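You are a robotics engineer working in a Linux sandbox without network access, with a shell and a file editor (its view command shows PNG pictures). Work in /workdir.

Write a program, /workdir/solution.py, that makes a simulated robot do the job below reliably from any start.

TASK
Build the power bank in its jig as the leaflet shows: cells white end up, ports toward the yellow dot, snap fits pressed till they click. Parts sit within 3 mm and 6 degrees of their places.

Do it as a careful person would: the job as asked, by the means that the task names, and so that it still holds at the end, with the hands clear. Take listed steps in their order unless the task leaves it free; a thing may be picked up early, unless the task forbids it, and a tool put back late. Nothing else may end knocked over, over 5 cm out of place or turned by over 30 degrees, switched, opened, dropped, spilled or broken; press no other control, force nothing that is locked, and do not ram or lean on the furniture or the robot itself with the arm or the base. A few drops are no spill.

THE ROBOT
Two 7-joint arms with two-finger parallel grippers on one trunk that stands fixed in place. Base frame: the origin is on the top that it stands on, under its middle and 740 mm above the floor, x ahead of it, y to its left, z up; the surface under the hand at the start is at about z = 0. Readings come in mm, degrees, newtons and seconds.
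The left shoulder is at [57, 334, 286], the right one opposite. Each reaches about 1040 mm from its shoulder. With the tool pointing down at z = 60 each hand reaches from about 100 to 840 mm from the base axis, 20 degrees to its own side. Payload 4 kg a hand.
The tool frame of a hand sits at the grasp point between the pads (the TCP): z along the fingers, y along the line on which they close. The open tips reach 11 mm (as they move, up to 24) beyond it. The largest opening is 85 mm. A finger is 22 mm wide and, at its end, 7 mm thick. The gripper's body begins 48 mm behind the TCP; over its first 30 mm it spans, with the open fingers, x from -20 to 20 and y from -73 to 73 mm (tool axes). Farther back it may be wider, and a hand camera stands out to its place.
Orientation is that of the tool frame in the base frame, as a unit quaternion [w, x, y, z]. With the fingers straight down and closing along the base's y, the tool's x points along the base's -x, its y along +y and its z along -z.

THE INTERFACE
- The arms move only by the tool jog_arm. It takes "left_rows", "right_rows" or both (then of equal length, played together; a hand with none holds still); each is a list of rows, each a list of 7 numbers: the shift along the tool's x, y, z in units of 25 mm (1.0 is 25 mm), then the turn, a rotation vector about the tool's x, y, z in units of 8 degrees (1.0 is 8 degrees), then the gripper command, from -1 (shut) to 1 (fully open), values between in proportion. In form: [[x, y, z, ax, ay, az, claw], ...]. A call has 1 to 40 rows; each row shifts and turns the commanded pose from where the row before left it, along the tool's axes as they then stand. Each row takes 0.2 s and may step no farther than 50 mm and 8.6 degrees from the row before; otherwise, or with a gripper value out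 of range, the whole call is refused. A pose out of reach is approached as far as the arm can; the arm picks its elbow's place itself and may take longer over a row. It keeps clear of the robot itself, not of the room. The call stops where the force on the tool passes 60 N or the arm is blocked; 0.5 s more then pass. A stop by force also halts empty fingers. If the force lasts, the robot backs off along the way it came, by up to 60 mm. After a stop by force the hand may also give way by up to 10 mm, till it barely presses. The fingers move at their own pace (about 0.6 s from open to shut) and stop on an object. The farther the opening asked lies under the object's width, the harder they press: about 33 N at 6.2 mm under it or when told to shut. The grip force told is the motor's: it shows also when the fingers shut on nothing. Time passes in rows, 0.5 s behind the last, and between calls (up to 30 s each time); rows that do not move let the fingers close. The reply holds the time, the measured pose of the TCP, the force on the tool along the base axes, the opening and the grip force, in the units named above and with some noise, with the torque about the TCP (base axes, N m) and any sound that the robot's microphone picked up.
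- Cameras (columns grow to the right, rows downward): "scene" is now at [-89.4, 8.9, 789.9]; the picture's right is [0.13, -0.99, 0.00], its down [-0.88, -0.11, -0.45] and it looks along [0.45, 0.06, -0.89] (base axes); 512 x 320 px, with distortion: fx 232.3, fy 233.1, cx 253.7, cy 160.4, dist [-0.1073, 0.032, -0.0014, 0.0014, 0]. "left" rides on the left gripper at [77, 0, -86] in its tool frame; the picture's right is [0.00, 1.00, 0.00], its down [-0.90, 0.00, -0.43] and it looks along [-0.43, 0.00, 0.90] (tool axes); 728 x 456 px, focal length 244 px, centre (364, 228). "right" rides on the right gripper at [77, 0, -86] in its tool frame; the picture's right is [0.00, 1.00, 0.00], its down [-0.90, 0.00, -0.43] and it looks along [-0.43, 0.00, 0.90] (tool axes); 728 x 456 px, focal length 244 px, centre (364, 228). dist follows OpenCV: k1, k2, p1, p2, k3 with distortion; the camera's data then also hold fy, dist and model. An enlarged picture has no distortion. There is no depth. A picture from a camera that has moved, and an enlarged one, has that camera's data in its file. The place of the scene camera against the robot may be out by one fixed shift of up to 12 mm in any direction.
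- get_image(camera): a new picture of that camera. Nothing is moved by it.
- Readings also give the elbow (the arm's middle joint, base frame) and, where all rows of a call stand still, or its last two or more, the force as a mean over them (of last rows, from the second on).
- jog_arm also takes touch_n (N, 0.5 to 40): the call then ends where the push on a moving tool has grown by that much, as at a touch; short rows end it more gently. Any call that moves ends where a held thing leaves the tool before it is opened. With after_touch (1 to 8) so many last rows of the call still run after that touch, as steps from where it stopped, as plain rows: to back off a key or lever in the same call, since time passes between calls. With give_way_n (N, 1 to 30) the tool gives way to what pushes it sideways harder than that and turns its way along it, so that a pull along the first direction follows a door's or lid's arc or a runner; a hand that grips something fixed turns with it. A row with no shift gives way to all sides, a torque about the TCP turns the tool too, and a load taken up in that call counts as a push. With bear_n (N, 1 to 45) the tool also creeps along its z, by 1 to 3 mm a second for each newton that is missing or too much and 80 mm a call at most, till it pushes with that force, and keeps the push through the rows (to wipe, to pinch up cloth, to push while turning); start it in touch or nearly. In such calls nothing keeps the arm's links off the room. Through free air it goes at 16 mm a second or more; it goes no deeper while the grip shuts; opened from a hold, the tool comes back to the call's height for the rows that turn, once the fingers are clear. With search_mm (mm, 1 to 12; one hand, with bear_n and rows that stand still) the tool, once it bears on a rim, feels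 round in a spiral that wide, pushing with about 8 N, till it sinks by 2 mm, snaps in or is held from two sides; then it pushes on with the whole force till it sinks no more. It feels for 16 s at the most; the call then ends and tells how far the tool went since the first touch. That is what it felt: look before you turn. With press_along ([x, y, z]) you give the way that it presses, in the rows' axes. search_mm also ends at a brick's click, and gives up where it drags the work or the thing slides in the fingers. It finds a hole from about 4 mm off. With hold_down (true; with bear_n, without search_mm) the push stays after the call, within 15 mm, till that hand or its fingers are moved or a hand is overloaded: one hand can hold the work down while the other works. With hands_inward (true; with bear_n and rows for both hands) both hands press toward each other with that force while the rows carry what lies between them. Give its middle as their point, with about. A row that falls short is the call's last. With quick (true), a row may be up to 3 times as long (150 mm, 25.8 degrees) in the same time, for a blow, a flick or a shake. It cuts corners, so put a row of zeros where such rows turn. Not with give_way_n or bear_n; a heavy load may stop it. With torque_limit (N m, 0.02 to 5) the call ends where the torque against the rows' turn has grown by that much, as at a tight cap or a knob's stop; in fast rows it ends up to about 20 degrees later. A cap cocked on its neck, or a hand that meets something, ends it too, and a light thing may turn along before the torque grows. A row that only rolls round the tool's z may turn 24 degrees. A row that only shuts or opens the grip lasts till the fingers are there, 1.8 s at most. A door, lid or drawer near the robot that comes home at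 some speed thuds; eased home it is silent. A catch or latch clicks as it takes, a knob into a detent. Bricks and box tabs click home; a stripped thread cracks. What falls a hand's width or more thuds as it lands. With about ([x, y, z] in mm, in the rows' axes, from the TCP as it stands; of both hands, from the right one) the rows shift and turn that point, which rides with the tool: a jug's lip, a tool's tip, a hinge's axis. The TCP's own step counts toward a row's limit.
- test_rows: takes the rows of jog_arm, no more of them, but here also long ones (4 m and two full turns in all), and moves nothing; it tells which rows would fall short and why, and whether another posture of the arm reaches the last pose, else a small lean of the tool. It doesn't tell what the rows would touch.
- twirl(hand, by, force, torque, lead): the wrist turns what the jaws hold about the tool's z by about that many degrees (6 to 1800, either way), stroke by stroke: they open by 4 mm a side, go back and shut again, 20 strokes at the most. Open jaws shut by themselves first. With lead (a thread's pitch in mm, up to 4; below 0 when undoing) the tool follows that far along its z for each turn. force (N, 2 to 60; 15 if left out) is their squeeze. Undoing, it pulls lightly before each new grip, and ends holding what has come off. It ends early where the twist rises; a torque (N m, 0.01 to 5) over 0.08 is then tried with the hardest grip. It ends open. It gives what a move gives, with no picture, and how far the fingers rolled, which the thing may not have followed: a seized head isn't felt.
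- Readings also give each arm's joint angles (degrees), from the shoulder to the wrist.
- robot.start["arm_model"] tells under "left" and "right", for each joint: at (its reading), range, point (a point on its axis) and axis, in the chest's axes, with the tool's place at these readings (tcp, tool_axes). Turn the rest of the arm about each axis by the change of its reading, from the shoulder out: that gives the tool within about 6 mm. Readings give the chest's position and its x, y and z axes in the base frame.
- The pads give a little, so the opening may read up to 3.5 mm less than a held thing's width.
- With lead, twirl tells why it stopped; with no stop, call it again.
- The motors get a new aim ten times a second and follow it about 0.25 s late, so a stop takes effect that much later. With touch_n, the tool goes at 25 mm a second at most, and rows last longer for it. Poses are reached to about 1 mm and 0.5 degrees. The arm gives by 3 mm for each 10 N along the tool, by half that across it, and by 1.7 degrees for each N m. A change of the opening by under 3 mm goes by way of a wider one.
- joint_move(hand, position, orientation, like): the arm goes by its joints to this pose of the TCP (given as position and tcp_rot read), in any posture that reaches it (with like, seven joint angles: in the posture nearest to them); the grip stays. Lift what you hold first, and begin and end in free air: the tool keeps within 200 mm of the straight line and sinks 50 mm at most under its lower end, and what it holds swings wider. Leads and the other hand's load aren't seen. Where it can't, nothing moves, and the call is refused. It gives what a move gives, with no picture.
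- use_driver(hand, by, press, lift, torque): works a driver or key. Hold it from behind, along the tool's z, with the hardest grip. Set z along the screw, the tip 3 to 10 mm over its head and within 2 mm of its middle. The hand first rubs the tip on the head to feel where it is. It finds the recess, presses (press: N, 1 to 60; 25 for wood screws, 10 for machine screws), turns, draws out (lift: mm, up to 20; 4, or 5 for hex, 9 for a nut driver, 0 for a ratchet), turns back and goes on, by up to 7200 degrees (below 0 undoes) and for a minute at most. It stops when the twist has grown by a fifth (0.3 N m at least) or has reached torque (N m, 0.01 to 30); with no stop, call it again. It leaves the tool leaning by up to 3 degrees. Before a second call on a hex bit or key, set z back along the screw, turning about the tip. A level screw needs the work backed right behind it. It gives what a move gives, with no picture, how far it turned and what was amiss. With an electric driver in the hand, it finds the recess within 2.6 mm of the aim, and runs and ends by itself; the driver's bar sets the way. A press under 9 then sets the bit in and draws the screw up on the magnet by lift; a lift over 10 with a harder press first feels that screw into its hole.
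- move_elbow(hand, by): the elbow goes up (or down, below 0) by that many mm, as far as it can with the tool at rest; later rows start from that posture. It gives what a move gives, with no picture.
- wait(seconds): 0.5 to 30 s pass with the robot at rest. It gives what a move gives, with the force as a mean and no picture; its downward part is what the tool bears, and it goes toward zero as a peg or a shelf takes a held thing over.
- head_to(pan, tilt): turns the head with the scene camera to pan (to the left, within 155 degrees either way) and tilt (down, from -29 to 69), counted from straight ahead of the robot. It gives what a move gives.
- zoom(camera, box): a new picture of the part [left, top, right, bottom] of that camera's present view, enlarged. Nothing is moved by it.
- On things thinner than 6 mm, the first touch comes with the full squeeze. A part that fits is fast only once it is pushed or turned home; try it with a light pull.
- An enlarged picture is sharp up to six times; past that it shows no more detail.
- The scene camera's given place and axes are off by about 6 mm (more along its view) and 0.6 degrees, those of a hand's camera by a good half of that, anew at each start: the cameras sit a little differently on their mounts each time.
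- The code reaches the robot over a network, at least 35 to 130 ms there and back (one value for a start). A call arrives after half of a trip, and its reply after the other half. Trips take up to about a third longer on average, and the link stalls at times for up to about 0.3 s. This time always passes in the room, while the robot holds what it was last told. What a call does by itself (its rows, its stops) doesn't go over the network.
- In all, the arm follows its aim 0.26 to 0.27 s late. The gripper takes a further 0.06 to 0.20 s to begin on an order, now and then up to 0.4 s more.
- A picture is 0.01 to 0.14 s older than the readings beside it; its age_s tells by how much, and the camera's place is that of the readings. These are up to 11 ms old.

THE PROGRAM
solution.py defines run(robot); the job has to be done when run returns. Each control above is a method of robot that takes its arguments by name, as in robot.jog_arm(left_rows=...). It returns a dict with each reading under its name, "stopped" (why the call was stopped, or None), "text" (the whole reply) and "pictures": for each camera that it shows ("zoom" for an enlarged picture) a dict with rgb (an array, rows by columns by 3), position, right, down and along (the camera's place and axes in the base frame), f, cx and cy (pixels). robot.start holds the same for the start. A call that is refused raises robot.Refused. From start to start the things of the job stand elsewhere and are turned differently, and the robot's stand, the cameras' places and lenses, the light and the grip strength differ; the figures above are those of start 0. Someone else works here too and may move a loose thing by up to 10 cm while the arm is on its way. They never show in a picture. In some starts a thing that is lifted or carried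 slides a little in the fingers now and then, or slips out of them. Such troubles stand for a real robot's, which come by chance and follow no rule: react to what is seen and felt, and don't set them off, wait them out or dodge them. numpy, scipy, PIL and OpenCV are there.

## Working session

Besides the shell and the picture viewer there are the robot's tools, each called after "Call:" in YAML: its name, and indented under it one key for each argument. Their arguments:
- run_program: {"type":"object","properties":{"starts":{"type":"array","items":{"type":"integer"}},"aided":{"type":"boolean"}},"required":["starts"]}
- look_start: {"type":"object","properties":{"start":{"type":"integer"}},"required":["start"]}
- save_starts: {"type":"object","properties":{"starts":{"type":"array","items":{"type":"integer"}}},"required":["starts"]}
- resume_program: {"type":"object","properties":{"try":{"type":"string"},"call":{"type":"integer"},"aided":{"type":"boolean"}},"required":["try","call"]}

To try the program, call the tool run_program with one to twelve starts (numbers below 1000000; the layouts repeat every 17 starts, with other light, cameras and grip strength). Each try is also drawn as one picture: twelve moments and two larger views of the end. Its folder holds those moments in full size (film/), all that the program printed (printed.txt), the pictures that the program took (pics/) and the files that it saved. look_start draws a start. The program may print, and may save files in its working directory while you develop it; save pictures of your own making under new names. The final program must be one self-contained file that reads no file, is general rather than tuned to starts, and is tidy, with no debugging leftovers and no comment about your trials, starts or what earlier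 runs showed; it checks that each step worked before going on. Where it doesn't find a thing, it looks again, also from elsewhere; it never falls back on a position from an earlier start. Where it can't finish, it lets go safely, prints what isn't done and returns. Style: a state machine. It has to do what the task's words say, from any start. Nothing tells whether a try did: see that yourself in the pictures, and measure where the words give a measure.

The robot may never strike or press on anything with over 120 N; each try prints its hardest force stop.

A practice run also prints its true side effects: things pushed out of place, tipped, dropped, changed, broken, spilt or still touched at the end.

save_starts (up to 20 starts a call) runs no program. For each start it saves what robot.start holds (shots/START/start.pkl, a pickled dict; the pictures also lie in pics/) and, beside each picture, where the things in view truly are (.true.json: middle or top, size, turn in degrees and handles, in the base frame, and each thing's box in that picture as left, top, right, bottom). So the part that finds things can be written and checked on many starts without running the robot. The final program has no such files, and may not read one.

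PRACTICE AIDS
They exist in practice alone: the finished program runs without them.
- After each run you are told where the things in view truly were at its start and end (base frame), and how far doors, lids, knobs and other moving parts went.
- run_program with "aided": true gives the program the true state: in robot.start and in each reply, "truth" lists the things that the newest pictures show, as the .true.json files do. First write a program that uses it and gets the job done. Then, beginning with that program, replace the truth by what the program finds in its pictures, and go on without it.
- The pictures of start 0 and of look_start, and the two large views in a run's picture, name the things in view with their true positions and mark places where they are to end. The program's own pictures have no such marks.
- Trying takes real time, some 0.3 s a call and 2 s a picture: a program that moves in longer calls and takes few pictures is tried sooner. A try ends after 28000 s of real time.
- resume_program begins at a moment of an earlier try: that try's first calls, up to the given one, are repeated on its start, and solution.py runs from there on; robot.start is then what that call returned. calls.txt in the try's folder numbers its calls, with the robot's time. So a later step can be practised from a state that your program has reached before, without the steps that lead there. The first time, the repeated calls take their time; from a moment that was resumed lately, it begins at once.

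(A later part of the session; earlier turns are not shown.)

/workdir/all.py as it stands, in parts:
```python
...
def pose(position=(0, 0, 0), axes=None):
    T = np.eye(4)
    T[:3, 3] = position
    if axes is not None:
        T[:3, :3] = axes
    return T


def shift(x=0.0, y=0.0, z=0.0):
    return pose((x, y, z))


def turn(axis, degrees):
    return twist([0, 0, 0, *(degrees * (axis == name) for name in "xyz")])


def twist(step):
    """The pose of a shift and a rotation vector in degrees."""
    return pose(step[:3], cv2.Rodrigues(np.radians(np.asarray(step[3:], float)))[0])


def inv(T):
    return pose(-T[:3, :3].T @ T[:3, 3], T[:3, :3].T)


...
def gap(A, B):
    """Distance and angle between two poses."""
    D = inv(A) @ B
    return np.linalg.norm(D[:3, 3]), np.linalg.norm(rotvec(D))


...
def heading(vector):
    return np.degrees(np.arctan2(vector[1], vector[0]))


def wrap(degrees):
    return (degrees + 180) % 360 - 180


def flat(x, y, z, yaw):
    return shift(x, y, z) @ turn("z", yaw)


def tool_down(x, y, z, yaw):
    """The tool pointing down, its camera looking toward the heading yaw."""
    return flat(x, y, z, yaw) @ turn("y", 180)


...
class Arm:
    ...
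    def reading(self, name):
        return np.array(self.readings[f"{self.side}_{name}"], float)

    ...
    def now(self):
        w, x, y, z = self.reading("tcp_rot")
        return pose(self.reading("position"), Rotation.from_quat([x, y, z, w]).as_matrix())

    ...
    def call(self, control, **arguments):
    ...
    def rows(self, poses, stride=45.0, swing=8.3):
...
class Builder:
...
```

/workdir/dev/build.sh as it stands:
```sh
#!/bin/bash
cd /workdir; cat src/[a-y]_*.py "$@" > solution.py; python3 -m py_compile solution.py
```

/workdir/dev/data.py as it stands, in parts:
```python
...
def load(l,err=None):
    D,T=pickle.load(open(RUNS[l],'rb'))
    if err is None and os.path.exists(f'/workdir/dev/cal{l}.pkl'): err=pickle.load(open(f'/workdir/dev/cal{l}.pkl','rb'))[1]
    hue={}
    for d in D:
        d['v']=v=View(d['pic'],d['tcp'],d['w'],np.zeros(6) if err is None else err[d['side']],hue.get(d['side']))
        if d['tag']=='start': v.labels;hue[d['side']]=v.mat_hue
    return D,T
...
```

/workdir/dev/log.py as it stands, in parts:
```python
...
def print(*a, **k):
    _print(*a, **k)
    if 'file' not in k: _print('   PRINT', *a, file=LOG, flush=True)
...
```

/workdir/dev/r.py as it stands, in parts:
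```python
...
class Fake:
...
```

```bash
cd /workdir; cat src/c_models.py
```

```text
# ------------------------------------------------------------------ shapes

class Prism:
    """An upright prism with rounded corners; a hole is only its rims."""

    def __init__(self, length, width, z0, z1, x=0.0, y=0.0, r=0.0, hole=False, rims=(0, 1), bevel=0.0):
        self.z, self.hole, self.rims = (z0, z1), hole, rims
        self.rim_heights = (z0 + bevel, z1 - bevel)
        self.middle, self.half = np.array([x, y]), np.array([length, width]) / 2
        points, normals = [], []
        core = self.half - r
        signs = np.array([(1, 1), (-1, 1), (-1, -1), (1, -1)])
        spacing = 2.5 if length > 40 else 1.2
        for k in range(4):
            for angle in (np.arange(r * 1.3 // 1) + 0.5) / max(r * 1.3 // 1, 1) if r > 1.6 else ():
                normal = np.array([np.cos((k + angle) * np.pi / 2), np.sin((k + angle) * np.pi / 2)])
                points.append(signs[k] * core + r * normal)
                normals.append(normal)
            a, b = signs[k] * core, signs[(k + 1) % 4] * core
            normal = (signs[k] + signs[(k + 1) % 4]) / 2
            count = int(np.linalg.norm(b - a) / spacing)
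            for t in (np.arange(count) + 0.5) / max(count, 1):
                points.append(a + t * (b - a) + r * normal)
                normals.append(normal)
        self.outline = np.reshape(points, (-1, 2)) + self.middle
        self.normals = np.reshape(normals, (-1, 2))
        angles = np.arange(16) * np.pi / 8 if r > 1.6 else np.arange(4) * np.pi / 2
        sides = np.c_[np.cos(angles), np.sin(angles)]
        self.core, self.r = signs * core + self.middle, r
        self.planes = np.r_[np.c_[sides, 0 * angles], [[0, 0, 1], [0, 0, -1]]]
        self.offsets = np.r_[(sides @ self.core.T).max(1) + r, z1 - bevel, -z0 - bevel]
        ring = (self.core[:, None] + r * sides).reshape(-1, 2)
        ring = cv2.convexHull(ring.astype(np.float32))[:, 0] if r > 1.6 else signs * self.half + self.middle
        self.corners = np.array([(*p, z) for z in self.z for p in ring])

    def surface(self):
        """Points on its sides and its top, a few mm apart."""
        ring = np.r_[self.outline[::2], self.corners[:, :2]]
        heights = np.linspace(*self.z, int((self.z[1] - self.z[0]) / 12) + 2)
        across = [np.linspace(-h, h, int(h / 4) + 3)[1:-1] for h in self.half - 0.3 * self.r]
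        inner = list(product(*across)) + self.middle
        return np.array([(*p, z) for z in heights for p in ring] + [(*p, self.z[1]) for p in inner])

    def edges(self, eye):
        """Points and directions of the edges that face the eye."""
        facing = ((eye[:2] - self.outline) * self.normals).sum(1) > 0
        along = np.c_[-self.normals[:, 1], self.normals[:, 0], np.zeros(len(facing))]
        points, directions = [np.zeros((0, 3))], [np.zeros((0, 3))]
        for rim in self.rims:
            seen = (eye[2] > self.z[1] if rim else eye[2] < self.z[0]) | (facing & (not self.hole))
            points.append(np.c_[self.outline, np.full(len(seen), self.rim_heights[rim])][seen])
            directions.append(along[seen])
        heights = np.arange(self.z[0] + 1.5, self.z[1] - 1, 1.5)
        if not self.hole and len(heights):
            for corner in self._tangent_corners(eye):
                points.append(np.c_[np.tile(corner, (len(heights), 1)), heights])
                directions.append(np.tile([0.0, 0, 1], (len(heights), 1)))
        return np.concatenate(points), np.concatenate(directions)

    def _tangent_corners(self, eye):
        away = self.core - eye[:2]
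        distance = np.linalg.norm(away, axis=1)
        if np.all(abs(eye[:2] - self.middle) < self.half + 1):
            return []
        base = heading(self.middle - eye[:2])
        found = []
        for side in (1, -1):
            angles = side * wrap(heading(away.T) - base) + np.degrees(np.arcsin(np.minimum(self.r / distance, 1)))
            k = angles.argmax()
            normal = np.radians(base + side * (angles[k] + 90))
            found.append(self.core[k] + self.r * np.array([np.cos(normal), np.sin(normal)]))
        return found

    def hides(self, points, eye, margin):
        """Which points lie behind the prism, grown by margin, as seen from the eye."""
        start = points @ self.planes.T - self.offsets - margin
        slope = (eye - points) @ self.planes.T
        t = -start / np.where(abs(slope) < 1e-9, 1e-9, slope)
        enter = np.where(slope < -1e-9, t, 0).max(1)
        leave = np.where(slope < -1e-9, 1, t).min(1)
        return np.maximum(enter, 0) < leave


def disc(diameter, z0, z1, x=0.0, y=0.0, **options):
    return Prism(diameter, diameter, z0, z1, x, y, diameter / 2, **options)


class Easel:
    """A sheet that leans back from its foot at x = 0."""
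    hole, width, height, lean, depth = False, 420.0, 265.0, 0.52, 195.0

    def __init__(self):
        section = [(0, 0), (self.lean * self.height, self.height), (self.depth, self.height), (self.depth, 0)]
        self.corners = np.array([(x, y, z) for x, z in section for y in (-self.width / 2, self.width / 2)])

    def surface(self):
        heights, half = np.linspace(0, self.height, 34), self.width / 2
        return np.array([(self.lean * z, y, z) for z in heights for y in np.linspace(-half, half, 36)]
                        + [(x, y, z) for z in heights[::2] for y in (-half, half)
                           for x in np.arange(self.lean * z, self.depth, 14)])


UPRIGHT, OVERTURNED, ON_END = np.eye(4), turn("x", 180), turn("y", 90)
ON_SIDE = turn("x", 90)
ROLLED = (OVERTURNED, ON_SIDE, inv(ON_SIDE))
ON_PEGS = (turn("x", 159), turn("x", -159))


@dataclass(eq=False)
class Kind:
    """A kind of thing.  Its origin is the middle of its underside, x points to the ports."""
    name: str
    colours: tuple
    prisms: list
    symmetry: int = 180        # the turn after which it looks the same; 0 if it is round
    glossy: bool = False       # whether it may mirror the mat or the light
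    spots: tuple = ()          # (x, y, z, colours) on its top or underside: what tells it from a like thing
    tumbled: tuple = ()        # the ways it can lie other than upright
    grip: tuple = ()           # x, height of the finger tips and width where it is held
    press: tuple = ()          # places along x, height and opening of the finger tips that press it, force
    snaps: bool = False
    seat: float = 0.0          # height of its underside over the jig's plate when built in
    entry: float = 0.0         # how far over its seat it first meets what it goes on
    places: tuple = (0.0,)     # where along the jig it belongs

    def __post_init__(self):
        self.solids = [p for p in self.prisms if not p.hole]
        self.corners = np.concatenate([p.corners for p in self.solids])
        self.surface = np.concatenate([p.surface() for p in self.solids])
        self.size = np.ptp(self.corners, axis=0)
        self.middle = np.array([0, 0, self.size[2] / 2])
        self.long, self.small = self.size[0] > 40, self.size.max() < 40

    def lengthwise(self, T):
        """The direction along which a thing of this kind lies at pose T."""
        return T[:3, 0 if self.long or abs(T[2, 2]) > 0.7 else 2]

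    def resembles(self, other):
        return bool(set(self.colours) & set(other.colours))


PITCH = 20.4
POCKETS = tuple(PITCH * (k - 2.5) for k in range(6))
PORTS, SWITCH, LAMP = (42.0, 20.0), -8.0, -40.0
PLATE_TOP = 12.0
GROUND, PALE = ("mat", "shadow"), ("white", "steel")
DARK = ("black", "steel", "mat", "shadow", "green", "slate")

JIG = Kind("jig", ("slate", "steel", "white"), [
    Prism(182, 68, 0, PLATE_TOP, r=3),
    disc(10, PLATE_TOP, PLATE_TOP, 60, 27, hole=True),
    *[disc(6, PLATE_TOP, 12.6, x, y, hole=True) for x in (-84, 84) for y in (-26, 26)],
    *[Prism(10, 40, PLATE_TOP, 17, x, r=1) for x in (-70.5, 70.5)],
    *[Prism(20, 5.5, PLATE_TOP, 16, x, y, r=1) for x in (-55.5, 55.5) for y in (-17.2, 17.2)],
], symmetry=360, spots=((60, 27, PLATE_TOP, ("yellow",)),))

LEAFLET = Kind("leaflet", PALE, [Easel()], symmetry=360)
PILLAR = Kind("pillar of the robot", PALE, [disc(110, 0, 330)], symmetry=0)
PILLARS = ((57, 334), (57, -334), (-15, 0))
CELL_RACK = Kind("cell rack", ("wood", "orange"), [Prism(200, 36, 0, 22, r=3)])
STOPPER_STAND = Kind("stopper stand", ("wood", "orange"), [Prism(76, 28, 0, 10, r=3)])
BOARD_REST = Kind("board rest", ("slate",), [Prism(106, 28, 0, 3), *[Prism(8, 28, 3, 12, x) for x in (-49, 49)]])

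BOTTOM_CAP = Kind("bottom cap", PALE, [
    Prism(130.2, 28.1, 0, 7, r=3), Prism(125.2, 22.9, 7, 10, r=1),
    *[disc(5, 10, 14, x, rims=(0,)) for x in (-41, 41)],
], spots=tuple((x, 0, z, ("white",)) for x in (-20, -8, 8, 20) for z in (0, 10)), tumbled=ON_PEGS + ROLLED,
    grip=(0, 1.5, 28), press=((0,), 10, 0, 24), snaps=True, entry=5)

BLACK_HOLDER = Kind("black cell holder", ("black",), [
    Prism(125, 22.9, 0, 25, r=2), *[disc(19.9, 25, 25, x, hole=True, rims=(1,)) for x in POCKETS],
], tumbled=ROLLED, grip=(0, 3, 22.9), press=((0,), 25, 8, 18), snaps=True, seat=10.2, entry=4)

CELL = Kind("cell", ("purple",), [
    disc(18.3, 0, 65, bevel=1.2), disc(13.2, 65, 65, hole=True, rims=(1,)), disc(7.4, 65, 66, rims=(1,)),
], symmetry=0, spots=tuple((x, y, 65, ("white",)) for x, y in ((5.2, 0), (-5.2, 0), (0, 5.2), (0, -5.2))),
    tumbled=(OVERTURNED, ON_END), grip=(0, 30, 18.3), seat=15, entry=20, places=POCKETS)

RED_HOLDER = Kind("red cell holder", ("red",), [
    Prism(124.5, 23, 0, 14, r=1), *[disc(3.3, 14, 18.5, x, rims=(0,)) for x in (-56, 56)],
    *[disc(20, 0, 0, x, hole=True, rims=(0,)) for x in POCKETS],
], tumbled=ON_PEGS + ROLLED, grip=(0, 2, 23), press=((0,), 14, 0, 20), seat=71.1, entry=10)

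BOARD = Kind("charge board", ("green", "teal"), [
    Prism(121.9, 20.9, 0, 1.6), *[Prism(14.3, 7, 1.6, 13, x) for x in PORTS],
    Prism(8, 8, 1.6, 5.6, SWITCH), Prism(8, 8, 1.6, 5.6, -21, r=1), disc(8, 1.6, 5.6, LAMP),
    *[disc(4.3, 0, 1.6, x, hole=True) for x in (-56, 56)],
], symmetry=360, glossy=True, spots=((LAMP, 0, 5, ("yellow",)),), tumbled=(turn("x", 132), turn("x", -132)),
    grip=(31, 4, 7), press=((20,), 13, 0, 12), snaps=True, seat=85.2, entry=4.5)

REFLECTOR = Kind("torch reflector", PALE + ("black",), [
    disc(14.8, 0, 11), disc(11.5, 11, 11, hole=True, rims=(1,)), disc(8.4, 0, 0, hole=True, rims=(0,)),
], symmetry=0, glossy=True, spots=tuple((x, y, 11, PALE) for x, y in ((6, 0), (-6, 0), (0, 6), (0, -6))),
    tumbled=(OVERTURNED, ON_END),
    grip=(0, 2, 14.8), press=((0,), 11, 0, 10), snaps=True, seat=86.8, entry=4, places=(LAMP,))

SLEEVE = Kind("sleeve", ("teal",), [
    Prism(129.6, 27.7, 0, 92, r=3), Prism(126.4, 24, 0, 92, r=1, hole=True),
], tumbled=(ON_SIDE,), grip=(0, 56, 28), press=((0,), 92, 19, 20), snaps=True, seat=7.2, entry=91)

TOP_CAP = Kind("top cap", PALE, [
    Prism(129.6, 27.9, 3, 10, r=3.5), Prism(125, 23, 0, 3, r=1),
    *[Prism(12.5, 4.6, 0, 10, x, hole=True) for x in PORTS],
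    disc(12.4, 10, 10, SWITCH, hole=True, rims=(1,)), disc(16.4, 10, 10, LAMP, hole=True, rims=(1,)),
], symmetry=360, tumbled=ROLLED,
    spots=tuple((x, y, z, colours) for z in (0, 10) for x, y, colours in
                ((20, 0, DARK), (42, 0, DARK), (LAMP, 0, DARK), (-21, 0, ("white",)), (42, 6, ("white",)))),
    grip=(0, 4, 27.9), press=((6, -50, 50), 10, 0, 24), snaps=True, seat=96.1, entry=3)

LENS = Kind("torch lens", ("yellow",), [disc(15.9, 0, 9, bevel=0.9)], symmetry=0, tumbled=(ON_END,),
            grip=(0, 4.8, 15.9), press=((0,), 9, 0, 12), snaps=True, seat=101.9, entry=4.2, places=(LAMP,))

BUTTON = Kind("button", ("orange",), [disc(11.9, 0, 9, bevel=0.9)], symmetry=0, tumbled=(ON_END,),
              grip=(0, 4.8, 11.9), press=((0,), 9, 0, 12), snaps=True, seat=101.9, entry=4.2, places=(SWITCH,))

STOPPER = Kind("dust stopper", ("black",), [
    Prism(15.8, 9.1, 6, 14, r=1, bevel=0.9), Prism(12, 4.2, 0, 6, r=0.5),
], tumbled=(OVERTURNED, ON_SIDE, ON_END),
    grip=(0, 7, 9.1), press=((0,), 14, 0, 20), snaps=True, seat=100.1, entry=6, places=PORTS)

LEAFLET_STEPS = (BOTTOM_CAP, BLACK_HOLDER, CELL, RED_HOLDER, BOARD, REFLECTOR, SLEEVE, TOP_CAP,
                 LENS, BUTTON, STOPPER)
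LATE_PARTS = LEAFLET_STEPS[3:]
POWER_BANK = Kind("power bank", (), [Prism(130, 28, 0, 106), Prism(100, 16, 106, 114)])
DULL_PARTS = (REFLECTOR, STOPPER)      # a patch of shadow may be taken for one of these
FIXTURES = (CELL_RACK, STOPPER_STAND, BOARD_REST)

# Things that may hide others come first; those that look alike go together.
SEARCH_ORDER = ((CELL_RACK,), (CELL,), (SLEEVE,), (BOARD,), (RED_HOLDER,), (BLACK_HOLDER,), (TOP_CAP, BOTTOM_CAP),
                (STOPPER_STAND,), (BOARD_REST,), (LENS,), (BUTTON,), DULL_PARTS)


@dataclass(eq=False)
class Thing:
    kind: Kind
    pose: np.ndarray
    score: float = 1.0         # how well the pictures bear it out
    examined: bool = False     # whether its pose was measured from close by, or given to it by the hand

    @property
    def middle(self):
        return apply(self.pose, self.kind.middle)

    @property
    def corners(self):
        return apply(self.pose, self.kind.corners)

    @property
    def surface(self):
        return apply(self.pose, self.kind.surface)

    @property
    def level(self):
        return max(self.corners[:, 2].min(), 0.0)

    @property
    def top(self):
        return self.corners[:, 2].max()

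    @property
    def upright(self):
        return self.pose[2, 2] > 0.9

    def distance_to(self, other):
        """The gap between two things as seen from above; a mm or two where one lies over the other."""
        return float(cKDTree(other.surface[:, :2]).query(self.surface[:, :2])[0].min())

    def hidden_share(self, eye, others):
        """The share of it that taller things hide from an eye."""
        corners, hidden = self.corners, False
        for other in others:
            if other.kind is not LEAFLET and other.top > corners[:, 2].max() + 10:
                points, local_eye = apply(inv(other.pose), corners), apply(inv(other.pose), eye)
                hidden = hidden | other.kind.solids[0].hides(points, local_eye, 1.0)
        return float(np.mean(hidden))

    def overlaps(self, other):
        """Whether two sightings are so near that they must be of one thing."""
        reach = 12 if self.upright and other.upright else 0.4 * self.kind.size.max() + 6
        offset = apply(inv(self.pose), other.middle) - self.kind.middle
        if self.kind.long:
            return abs(offset[0]) < 0.7 * self.kind.size[0] and np.linalg.norm(offset[1:]) < 20
        return np.linalg.norm(offset[:2] if self.upright else offset) < reach


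def finger_reach(opening):
    """How far the finger tips stand out past the TCP."""
    return float(np.interp(opening, [0, 9, 17, 25, 35, 42, 64, 85],
                           [23.8, 24.4, 24.4, 24.0, 23.3, 22.1, 17.9, 10.8]))


def hand_boxes(opening):
    """The hand in its tool frame, as rows of x0, x1, y0, y1, z0, z1."""
    tip, y = finger_reach(opening), opening / 2
    finger = [(-11, 11, y, y + 7, tip - 38, tip), (-11, 11, y, y + 14, tip - 42, tip - 6.5),
              (-16, 16, y, y + 20, tip - 46, tip - 35), (-18, 18, y, y + 33, -60, tip - 40),
              (-20, 20, min(y, 12), min(y + 45, 73), -60, tip - 58)]
    body = [(-20, 20, -73, 73, -100, -48), (-40, 40, -42, 42, -220, -98), (-57, -20, -16, 16, -125, -83),
            (60, 101, -15, 15, -130, -82), (30, 82, -48, 48, -180, -134), (-52, 52, -52, 52, -360, -220)]
    return np.array(finger + [(a, b, -d, -c, e, f) for a, b, c, d, e, f in finger] + body, float)


def hand_prisms(opening):
    """What of the hand its own camera sees."""
    return [Prism(b - a, d - c, e, f, (a + b) / 2, (c + d) / 2)
            for a, b, c, d, e, f in hand_boxes(opening)[:11]]
```

```bash
cd /workdir; cat > dev/kin.py <<'E'
def chain(*turns):
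    pass
def fk(model, q, chest):
    T = shift(*chest)
    for angle, at, point, axis in zip(q, model["at"], model["point"], model["axis"]):
        T = T @ shift(*point) @ twist([0,0,0,*(np.multiply(axis, angle - at))]) @ shift(*np.negative(point))
    return T @ pose(model["tcp"], np.transpose(model["tool_axes"]))
def posture(arm, T, near=None):
    wrist = arm.wrist(T); reach = np.linalg.norm(wrist); a, b = arm.UPPER_ARM, arm.FOREARM
    swing = heading(wrist)
    lean = np.degrees(np.arccos(wrist[2] / reach) - np.arccos(np.clip((a*a + reach**2 - b*b) / (2*a*reach), -1, 1)))
    bend = np.degrees(np.arccos(np.clip((reach**2 - a*a - b*b) / (2*a*b), -1, 1)))
    local = inv(turn("z", swing) @ turn("y", lean + bend)) @ T @ turn("z", 180)
    d, e, g = Rotation.from_matrix(local[:3, :3]).as_euler("ZYZ", degrees=True)
    s = arm.sign
    both = [np.array([-s*swing, lean, 0, bend, wrap(s*(d+f)), e*(1-f/90), wrap(s*(g+f))]) for f in (0, 180)]
    return min(both, key=lambda q: abs(q[4]))
E
cat > dev/x.py <<'E'
from r import *
exec(open('/workdir/dev/kin.py').read())
for n in (0,1,6,9,10,52,55,61):
    f=Fake();f.start=pickle.load(open(f'/workdir/shots/{n}/start.pkl','rb'));b=Builder(f)
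    for a in b.arms:
        m=f.start['arm_model'][a.side]; q=posture(a,a.now); T=fk(m,q,f.start['chest position'])
        q0=a.reading('joint angles')
        dev=[gap(fk(m,q0+(q-q0)*t,f.start['chest position']),a.now) for t in np.linspace(0,1,11)]
        zs=[fk(m,q0+(q-q0)*t,f.start['chest position'])[2,3]-a.now[2,3] for t in np.linspace(0,1,11)]
        print(n,a.side,q0.round(),q.round(),(T[:3,3]-a.now[:3,3]).round(),np.round(gap(T,a.now)),np.max(dev,0).round(), round(min(zs)))
E
cd dev; timeout 100 python3 x.py; cat dv.py | head -20
```

```text
0 left [-34.  26. -65.  83.  23.  86. 149.] [  9.  15.   0.  84.   0.  81. 171.] [ 3. -5. -1.] [6. 0.] [22.  4.] -21
0 right [  3.  22. -36.  86.  13.  76. 140.] [ 28.  19.   0.  86.   0.  75. 152.] [ 3.  5. -1.] [6. 0.] [7. 1.] -6
1 left [-45.  29. -70.  99.  28.  73. 148.] [  3.  14.   0. 100.   0.  66. 177.] [ 3. -5. -1.] [6. 0.] [29.  6.] -26
1 right [ 41.  17.  -3.  83.   1.  80. 136.] [ 43.  18.   0.  82.   0.  80. 137.] [ 2.  5. -1.] [6. 0.] [6. 0.] -1
6 left [  8.  22. -32.  80.  12.  80. 139.] [ 30.  20.   0.  80.   0.  80. 150.] [ 3. -5. -1.] [6. 0.] [6. 1.] -5
6 right [  43.   34.   79.   98.  -34.   77. -137.] [  -6.   18.    0.   96.    0.   66. -174.] [ 3.  5. -1.] [6. 0.] [40.  8.] -35
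9 left [ -14.   19.   31.   80.  -10.   84. -135.] [ -35.   18.    0.   79.    0.   83. -145.] [ 4. -5. -1.] [6. 0.] [6. 1.] -4
9 right [ 48.  21.   3.  79.  -1.  80. 135.] [ 46.  21.   0.  78.   0.  80. 134.] [ 2.  5. -1.] [6. 0.] [6. 0.] -1
10 left [ 33.  43.  -9.  41.   6.  96. 141.] [ 36.  44.   0.  40.   0.  97. 144.] [ 2. -5. -1.] [6. 0.] [6. 0.] -1
10 right [  16.   30.   54.   82.  -24.   80. -141.] [ -16.   24.    0.   80.   -0.   76. -164.] [ 4.  5. -1.] [6. 0.] [17.  3.] -16
52 left [121. -42.  62. 103.  37.  98. 119.] [  9.  -0.   0. 101.   0.  79. 171.] [ 3. -5. -1.] [6. 0.] [84. 11.] -1
52 right [ 41.  19.  -5.  81.   2.  80. 134.] [ 45.  19.   0.  80.   0.  80. 135.] [ 2.  5. -1.] [6. 0.] [6. 0.] -1
55 left [ 27.  14. -16.  86.   4.  81. 136.] [ 40.  13.   0.  86.   0.  81. 140.] [ 2. -5. -1.] [6. 0.] [6. 0.] -1
55 right [119. -40.  78.  96.  38.  93. 138.] [  -1.    8.    0.   94.   -0.   77. -179.] [ 3.  5. -1.] [6. 0.] [117. 179.] -1
61 left [ 36.  28.  -2.  79.   1.  74. 143.] [ 37.  29.   0.  78.   0.  74. 143.] [ 2. -5. -1.] [6. 0.] [6. 0.] -1
61 right [  41.   25.   83.  104.  -26.   75. -131.] [ -17.   11.    0.  102.    0.   68. -163.] [ 4.  5. -1.] [6. 0.] [31.  7.] -30
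import sys,glob,pickle,os
sys.path.insert(0,'/workdir/dev')
exec(compile(''.join(open(f).read() for f in sorted(glob.glob('/workdir/src/[a-y]_*.py'))),'/workdir/all.py','exec'))
open('/workdir/all.py','w').write(''.join(open(f).read() for f in sorted(glob.glob('/workdir/src/[a-y]_*.py'))))
np.set_printoptions(precision=2,suppress=True,linewidth=170)
PAL=np.array([(110,150,110),(70,100,70),(255,255,255),(170,170,170),(0,0,0),(70,90,200),(160,0,220),(230,0,0),(0,200,200),(0,100,0),(255,255,0),(255,140,0),(140,90,40)],np.uint8)
def grid(ims,c,fn='/tmp/m.png',sc=1):
    ims=[np.ascontiguousarray(i) for i in ims]
    h=max(i.shape[0] for i in ims);w=max(i.shape[1] for i in ims)
    ims=[cv2.copyMakeBorder(i,0,h-i.shape[0],0,w-i.shape[1],0) for i in ims]
    while len(ims)%c: ims.append(ims[0]*0)
    o=np.vstack([np.hstack(ims[i:i+c]) for i in range(0,len(ims),c)])[...,::-1]
    cv2.imwrite(fn,cv2.resize(o,None,fx=sc,fy=sc,interpolation=cv2.INTER_AREA) if sc!=1 else o)

def draw(im,kind,T,v,col=(255,0,0),cover=()):
    P,D=visible_edges(kind,T,v,cover)
    for u,w in v.project(apply(T,P)): cv2.circle(im,(int((u-.5)*8),int((w-.5)*8)),6,col,-1,cv2.LINE_AA,3)
    return im
def img(v,g=.75): return ((v.rgb/255)**g*255).astype(np.uint8).copy()
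```

```bash
cd /workdir; cat > dev/ex1.py <<'E'

np.set_printoptions(precision=1, suppress=True, linewidth=200)
def run(robot):
    b = Builder(robot); l, r = b.arms
    def show(tag, a, rep, t0, q=None, q0=None):
        print(tag, a.side, 'dt %.1f' % (rep['time'] - t0), a.now[:3, 3], 'q', a.reading('joint angles'), 'E', a.reading('elbow'), '' if q is None else 'want %s dq %.0f' % (q, abs(q - q0).max()), rep['stopped'] or '', 'err %.1f %.1f' % gap(a.now, a.aim))
    def jm(a, T, tag='jm', q=None):
        q = posture(a, T) if q is None else q; q0 = a.reading('joint angles'); t0 = a.readings['time']
        x, y, z, w = Rotation.from_matrix(T[:3, :3]).as_quat()
        try: rep = a.call('joint_move', hand=a.side, position=T[:3, 3].tolist(), orientation=[w, x, y, z], like=q.tolist())
        except Trouble as t: print(tag, 'REFUSED', t); return
        a.aim = T; show(tag, a, rep, t0, q, q0); return rep
    def jog(a, T, stride, tag='jog'):
        t0 = a.readings['time']; rows = a.rows([T], stride); rep = a.jog(rows[:40]); a.aim = T; show('   ' + tag + ' n=%d' % len(rows), a, rep, t0)
    for a in b.arms: rep = jm(a, tool_down(430, 300 * a.sign, 340, 90 * a.sign), 'norm')
    print(rep['text'][:900])
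    a = l
    for d in ((0, -10, 0), (0, -50, 0), (0, -150, -30), (0, 150, 0), (-60, -250, 0)):
        jm(a, shift(*d) @ a.aim, 'shift')
    for yaw in (0, 180, 290, 0, 90): jm(a, tool_down(400, 200, 300, yaw), 'yaw %d' % yaw)
    for yaw in (-5, 20, 60, 280):
        jm(a, tool_down(400, 200, 300, yaw), 'yaw %d' % yaw)
        jog(a, a.aim, 45, 'still'); jog(a, shift(z=-4) @ a.aim, 1); jog(a, shift(z=-40) @ a.aim, 20); jog(a, shift(z=-30) @ a.aim, 1); jog(a, shift(z=30) @ a.aim, 1)
    for yaw, lean in ((0, 30), (0, 50), (0, -50), (90, 50), (90, -50), (180, 50), (180, -50), (40, -40), (140, 40), (250, 50), (250, -50)):
        T = flat(470, 200, 260, yaw) @ turn('y', 180 + lean)
        if abs(posture(a, T)[6]) > 172 or not a.INNER_REACH < np.linalg.norm(a.wrist(T)) < a.OUTER_REACH: print('skip', yaw, lean, posture(a, T)); continue
        if jm(a, T, 'lean %d %d' % (yaw, lean)):
            jog(a, T @ shift(0, 40, 40), 25); jog(a, a.aim @ shift(z=30), 2); jog(a, shift(z=14) @ a.aim, 2)
    jm(a, tool_down(430, 300, 340, 90), 'home')
    jm(r, tool_down(430, -50, 300, -90), 'r in')
    jm(a, tool_down(430, 20, 300, 90), 'clash')
    jm(a, tool_down(430, 300, 340, 90), 'home')
    jm(a, tool_down(150, 0, 250, 90), 'trunk')
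    jm(a, tool_down(430, 300, 340, 90), 'home')
E
dev/build.sh dev/kin.py dev/ex1.py
```

```text
(no output)
```

Call:
run_program:
  starts: [52]

```text
start 52: the program ran to its end; ended at 324 s after 80 calls; force stops 0; side effects: none; picture: runs/024_start52/film.png
truly, at the start (base frame, mm): purple cell middle [253.0, 265.0, 33.0], turned -141.0 degrees; purple cell middle [552.0, 283.0, 33.0], turned -66.0 degrees; purple cell middle [460.0, 272.0, 37.0], turned 16.0 degrees; purple cell middle [308.0, 126.0, 33.0], turned 11.0 degrees; purple cell middle [460.0, 206.0, 37.0], turned 122.0 degrees; purple cell middle [434.0, 23.0, 33.0], turned -67.0 degrees; red cell holder middle [342.0, 217.0, 9.0], turned 85.0 degrees; white bottom cap middle [149.0, 133.0, 7.0], turned -28.0 degrees; black cell holder middle [421.0, 401.0, 13.0], turned 13.0 degrees; charge board middle [225.0, 21.0, 7.0], turned -15.0 degrees; torch reflector middle [275.0, -46.0, 6.0], turned -59.0 degrees; teal sleeve middle [498.0, -255.0, 46.0], turned 169.0 degrees; white top cap middle [185.0, -113.0, 5.0], turned 20.0 degrees; orange button middle [187.0, -54.0, 5.0], turned -87.0 degrees; yellow torch lens middle [365.0, -375.0, 5.0], turned 25.0 degrees; dust stopper middle [329.0, 9.0, 7.0], turned 44.0 degrees
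truly, at the end (base frame, mm): purple cell middle [253.0, 265.0, 33.0], turned -141.0 degrees; purple cell middle [552.0, 283.0, 33.0], turned -66.0 degrees; purple cell middle [460.0, 272.0, 37.0], turned 16.0 degrees; purple cell middle [308.0, 126.0, 33.0], turned 11.0 degrees; purple cell middle [460.0, 206.0, 37.0], turned 122.0 degrees; purple cell middle [434.0, 23.0, 33.0], turned -67.0 degrees; red cell holder middle [342.0, 217.0, 9.0], turned 85.0 degrees; white bottom cap middle [149.0, 133.0, 7.0], turned -28.0 degrees; black cell holder middle [421.0, 401.0, 13.0], turned 13.0 degrees; charge board middle [225.0, 21.0, 7.0], turned -15.0 degrees; torch reflector middle [275.0, -46.0, 6.0], turned -59.0 degrees; teal sleeve middle [498.0, -255.0, 46.0], turned 169.0 degrees; white top cap middle [185.0, -113.0, 5.0], turned 20.0 degrees; orange button middle [187.0, -54.0, 5.0], turned -87.0 degrees; yellow torch lens middle [365.0, -375.0, 5.0], turned 25.0 degrees; dust stopper middle [329.0, 9.0, 7.0], turned 44.0 degrees
.1 335.8 706.3] want [  1.4   3.7   0.  128.1 -59.4  27.7  87.7] dq 115  err 0.2 0.3
   jog n=3 left dt 1.2 [464.2 152.3 228.3] q [  4.6   7.3  -6.8 132.1 -76.1  18.1  98.9] E [112.9 330.7 703.1]   err 1.2 0.3
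   jog n=16 left dt 3.8 [479.1 140.3 206. ] q [  5.1  12.6  -8.7 131.6 -92.8  15.4 115. ] E [150.2 326.2 698.7]   err 0.5 0.3
   jog n=8 left dt 2.2 [479.2 139.5 220.3] q [  5.5  10.5  -8.2 130.3 -81.5  15.9 103.1] E [136.2 329.  699.1]   err 1.0 0.3
lean 250 50 left dt 12.6 [469.9 199.7 259.6] q [  48.    32.5    1.6   93.    42.9   84.3 -132.5] E [214.4 165.3 640.2] want [  47.    33.1    0.    91.8   43.2   85.3 -132.9] dq 236  err 0.5 0.4
   jog n=3 left dt 1.2 [518.2 215.6 234.7] q [  43.8   37.1    3.3   89.6   44.8   79.9 -129.7] E [244.9 161.8 620.9]   err 0.7 0.3
   jog n=16 left dt 3.8 [525.3 237.  215. ] q [  42.    37.8    4.2   92.9   46.2   75.4 -131. ] E [255.  160.3 615.4]   err 0.7 0.4
   jog n=7 left dt 2.0 [525.9 236.6 228.7] q [  42.    36.6    4.2   91.9   45.9   76.8 -129.4] E [251.  167.2 623.6]   err 0.3 0.4
lean 250 -50 left dt 5.1 [470.3 199.7 259.9] q [-11.1  34.6  -0.4  89.1 -41.1  88.2 -45.7] E [291.5 379.5 631.6] want [-10.1  34.7   0.   88.7 -41.5  88.1 -46.2] dq 87  err 0.4 0.1
   jog n=3 left dt 1.3 [496.8 157.  233.8] q [ -6.6  39.   -1.5  86.2 -43.2  84.  -48.3] E [321.  364.1 612.1]   err 0.8 0.2
   jog n=15 left dt 3.6 [489.5 134.9 214.9] q [ -4.6  39.5  -2.2  89.5 -44.6  79.6 -47.2] E [325.2 357.5 609.6]   err 1.1 0.2
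   jog n=7 left dt 2.0 [488.7 136.3 228.2] q [ -4.8  38.3  -2.2  88.9 -44.3  80.9 -48.4] E [318.3 355.6 617. ]   err 1.0 0.2
home left dt 7.5 [429.7 300.3 339.7] q [ 3.1  8.5 -1.5 91.2  0.2 80.5 85.1] E [124.4 333.  702.4] want [ 5.2  8.9  0.  90.8  0.  80.3 84.8] dq 133  err 0.5 0.2
r in right dt 2.4 [429.5 -49.4 299.5] q [35.9 22.1 -1.7 80.2  0.8 77.9 52.3] E [ 190.1 -242.3  675.3] want [37.3 22.6  0.  79.4  0.  78.  52.7] dq 33  err 0.9 0.3
clash REFUSED joint_move was refused: it found no way there; nothing moved
home left dt 1.0 [429.7 300.2 339.7] q [ 3.1  8.5 -1.5 91.2  0.2 80.5 85.1] E [124.4 333.  702.4] want [ 5.2  8.9  0.  90.8  0.  80.3 84.8] dq 2  err 0.5 0.4
trunk left dt 4.3 [149.5   0.5 249.8] q [ 74.6   8.4   0.2 108.6  -0.2  63.   15.4] E [ 80.  271.1 702.2] want [ 74.4   9.1   0.  107.8   0.   63.   15.6] dq 71  err 0.7 0.2
home left dt 4.3 [430.1 300.5 340.5] q [ 4.9  8.4  0.7 91.1 -0.2 80.6 85.5] E [121.2 329.3 702.6] want [ 5.2  8.9  0.  90.8  0.  80.3 84.8] dq 69  err 0.7 0.3
```

```bash
cd /workdir; sed 's/  */ /g; s/\[ /[/g; s/\.[0-9]\([] ]\)/\1/g; s/\. / /g' runs/024_start52/printed.txt | cut -c1-170 | head -75
```

```text
norm left dt 6 [429 299 340] q [5 8 1 91 0 80 85] E [123 332 701] want [5 8 0 90 0 80 84] dq 116 err 0 0.1
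norm right dt 3 [430 -299 339] q [5 8 1 91 -0 80 85] E [120 -332 700] want [5 8 0 90 0 80 84] dq 49 err 0 0.2
time: 9.2
left_position: [429.9, 299.7, 340]
left_tcp_rot: [0.001, -0.706, 0.708, 0.001]
left_force: [0.5, -0.5, 0]
left_moment: [-0.01, -0.02, 0.01]
left_gripper_width: 85.4
left_grip_force: 0.1
left_joint angles: [5.7, 8.3, 1.2, 91.2, 0.0, 80.5, 85]
left_elbow: [120.4, 328.3, 700]
right_position: [430.0, -299.9, 339]
right_tcp_rot: [0.001, 0.707, 0.707, -0.001]
right_force: [-0.2, -0.3, -0]
right_moment: [-0.02, 0.02, -0.02]
right_gripper_width: 85.1
right_grip_force: 0.0
right_joint angles: [5.5, 8.4, 1.1, 91.3, -0.1, 80.4, 85]
right_elbow: [120.5, -332.8, 700]
chest position: [-0.1, 0.1, 285]
chest axes: [[1.0, 0.0, 0], [0.0, 1.0, 0], [0.0, 0.0, 1]]
head pan, tilt: [-10.4, 65]
shift left dt 0 [430 290 340] q [6 8 0 91 0 80 84] E [124 327 698] want [6 9 0 90 0 80 83] dq 2 err 0 0.2
shift left dt 1 [430 239 339] q [11 9 -2 89 0 80 76] E [131 320 700] want [14 10 0 89 0 80 75] dq 8 err 0 0.3
shift left dt 1 [430 89 310] q [31 18 -1 83 0 78 56] E [178 265 684] want [33 19 0 82 0 78 56] dq 21 err 0 0.3
shift left dt 1 [429 240 310] q [15 10 2 94 -0 75 77] E [134 315 701] want [14 11 0 93 0 75 75] dq 19 err 0 0.2
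shift left dt 2 [370 -10 310] q [46 21 -2 79 1 79 41] E [168 225 677] want [47 21 0 78 0 79 42] dq 35 err 0 0.2
yaw 0 left dt 6 [400 199 300] q [18 8 -2 98 0 72 158] E [122 314 703] want [21 9 0 97 0 72 158] dq 117 err 0 0.2
yaw 180 left dt 9 [399 200 299] q [24 8 3 98 -0 73 -19] E [119 308 699] want [21 9 0 97 0 72 -21] dq 180 err 0 0.3
yaw 290 left dt 6 [399 199 300 ] q [21 8 1 98 -0 73 -130] E [123 313 701] want [21 9 0 97 0 72 -131] dq 111 err 0 0.2
yaw 0 left dt 15 [399 200 300] q [20 8 0 98 -0 72 159] E [121 312 698] want [21 9 0 97 0 72 158] dq 289 err 0 0.2
yaw 90 left dt 5 [399 200 299] q [22 8 2 98 -0 72 69] E [119 311 699] want [21 9 0 97 0 72 68] dq 91 err 0 0.2
yaw -5 left dt 5 [399 199 300] q [16 8 -4 98 0 73 163] E [121 318 699] want [21 9 0 97 0 72 163] dq 94 err 0 0.3
 still n=1 left dt 0 [399 199 300] q [16 8 -4 98 0 73 163] E [121 318 699] err 0 0.3
 jog n=5 left dt 1 [399 199 295] q [16 9 -4 98 0 72 163] E [122 314 700] err 0 0.3
 jog n=3 left dt 1 [400 200 256] q [19 11 -0 104 -0 65 164] E [135 307 699] err 0 0.3
 jog n=31 left dt 6 [399 199 224] q [19 13 -1 107 0 59 164] E [149 307 695] err 1 0.3
 jog n=31 left dt 6 [399 199 256] q [19 11 -1 104 0 64 164] E [137 307 698] err 0 0.3
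yaw 20 left dt 2 [399 200 300] q [21 8 0 98 -0 72 139] E [119 313 701] want [21 9 0 97 0 72 138] dq 26 err 0 0.4
 still n=1 left dt 0 [399 200 299] q [21 8 0 98 -0 72 139] E [121 313 699] err 0 0.4
 jog n=5 left dt 1 [399 200 297] q [21 8 0 99 -0 72 139] E [120 311 702] err 1 0.4
 jog n=3 left dt 1 [399 200 255] q [20 10 0 104 -0 64 139] E [137 309 699] err 0 0.1
 jog n=31 left dt 6 [400 199 224] q [20 12 0 108 -0 59 139] E [150 301 697] err 1 0.2
 jog n=31 left dt 6 [400 200 256] q [20 10 -0 104 -0 64 139] E [137 307 696] err 0 0.1
yaw 60 left dt 2 [399 199 300] q [20 8 -0 98 0 72 99] E [120 312 700] want [21 9 0 97 0 72 98] dq 41 err 0 0.0
 still n=1 left dt 0 [399 199 300 ] q [20 8 -0 98 0 72 99] E [120 312 700] err 0 0.0
 jog n=5 left dt 1 [400 199 296] q [20 8 -0 98 0 72 99] E [123 315 702] err 0 0.0
 jog n=3 left dt 1 [400 199 255] q [19 11 -1 104 0 64 98] E [137 308 697] err 0 0.0
 jog n=31 left dt 6 [400 200 225] q [19 12 -1 107 0 59 98] E [149 303 694] err 0 0.0
 jog n=31 left dt 6 [400 199 256] q [19 10 -1 104 0 64 98] E [135 308 701] err 0 0.1
yaw 280 left dt 11 [399 200 299] q [24 8 4 98 -0 72 -120 ] E [120 309 701] want [21 9 0 97 -0 72 -121] dq 220 err 0 0.2
 still n=1 left dt 0 [400 200 299] q [24 8 4 98 -0 72 -120 ] E [120 309 701] err 0 0.2
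 jog n=5 left dt 1 [399 200 295] q [24 8 4 99 -0 72 -120 ] E [120 311 701] err 0 0.2
 jog n=3 left dt 1 [399 201 256] q [20 10 0 104 0 64 -120] E [133 306 699] err 1 0.2
 jog n=30 left dt 6 [400 200 226] q [20 12 0 107 0 59 -120] E [149 302 696] err 0 0.2
 jog n=30 left dt 6 [400 200 256] q [20 10 0 104 0 64 -120] E [138 305 696] err 0 0.2
lean 0 30 left dt 15 [470 199 260] q [12 40 -1 63 -5 104 166] E [329 273 604] want [13 41 0 62 -6 105 166] dq 287 err 0 0.2
 jog n=3 left dt 1 [449 240 225] q [5 38 -7 74 -1 96 168] E [323 313 612] err 1 0.3
 jog n=16 left dt 3 [434 240 198] q [4 38 -7 80 -1 90 168 ] E [320 311 618] err 1 0.2
 jog n=7 left dt 2 [435 240 213] q [4 37 -8 78 -1 93 167] E [314 312 623] err 0 0.4
lean 0 50 REFUSED joint_move was refused: it found no way there; nothing moved
lean 0 -50 left dt 15 [469 199 260] q [30 3 -6 138 -80 -27 -126] E [80 323 707] want [37 3 0 138 -79 -28 -127] dq 295 err 0 0.3
 jog n=3 left dt 1 [501 240 234] q [20 8 -3 140 -49 -24 -148] E [119 314 701] err 0 0.2
 jog n=16 left dt 3 [523 240 214] q [17 14 -4 139 -41 -27 -156 ] E [160 302 694] err 0 0.2
 jog n=7 left dt 2 [523 240 229] q [18 11 -3 137 -45 -24 -151 ] E [140 305 698] err 0 0.2
lean 90 50 left dt 15 [470 199 259] q [-15 26 -1 104 -49 73 129] E [237 386 664] want [-13 26 0 104 -50 73 129] dq 281 err 0 0.3
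 jog n=3 left dt 1 [430 169 235] q [-14 24 -3 114 -53 66 134] E [222 376 668] err 1 0.3
 jog n=15 left dt 3 [429 146 215] q [-11 25 -4 116 -56 61 136] E [237 374 665] err 0 0.3
 jog n=7 left dt 2 [430 146 228] q [-11 24 -4 115 -55 63 134] E [228 370 668 ] err 0 0.3
lean 90 -50 left dt 5 [469 199 260] q [41 40 0 77 35 98 42 ] E [266 151 606] want [41 41 0 76 35 99 42 ] dq 92 err 0 0.2
 jog n=3 left dt 1 [430 230 233] q [41 36 -0 90 34 91 36] E [249 167 625 ] err 0 0.1
 jog n=15 left dt 3 [429 253 215] q [40 36 -0 95 35 86 35 ] E [255 175 624] err 0 0.2
 jog n=7 left dt 1 [430 253 229] q [40 35 -0 94 35 88 36] E [250 181 629] err 0 0.2
lean 180 50 left dt 7 [470 200 260] q [37 2 0 138 -80 -27 53] E [78 323 706] want [37 3 0 138 -79 -28 52] dq 116 err 0 0.3
 jog n=3 left dt 1 [500 160 234] q [38 12 -0 133 -74 -30 44] E [133 276 694] err 0 0.2
```

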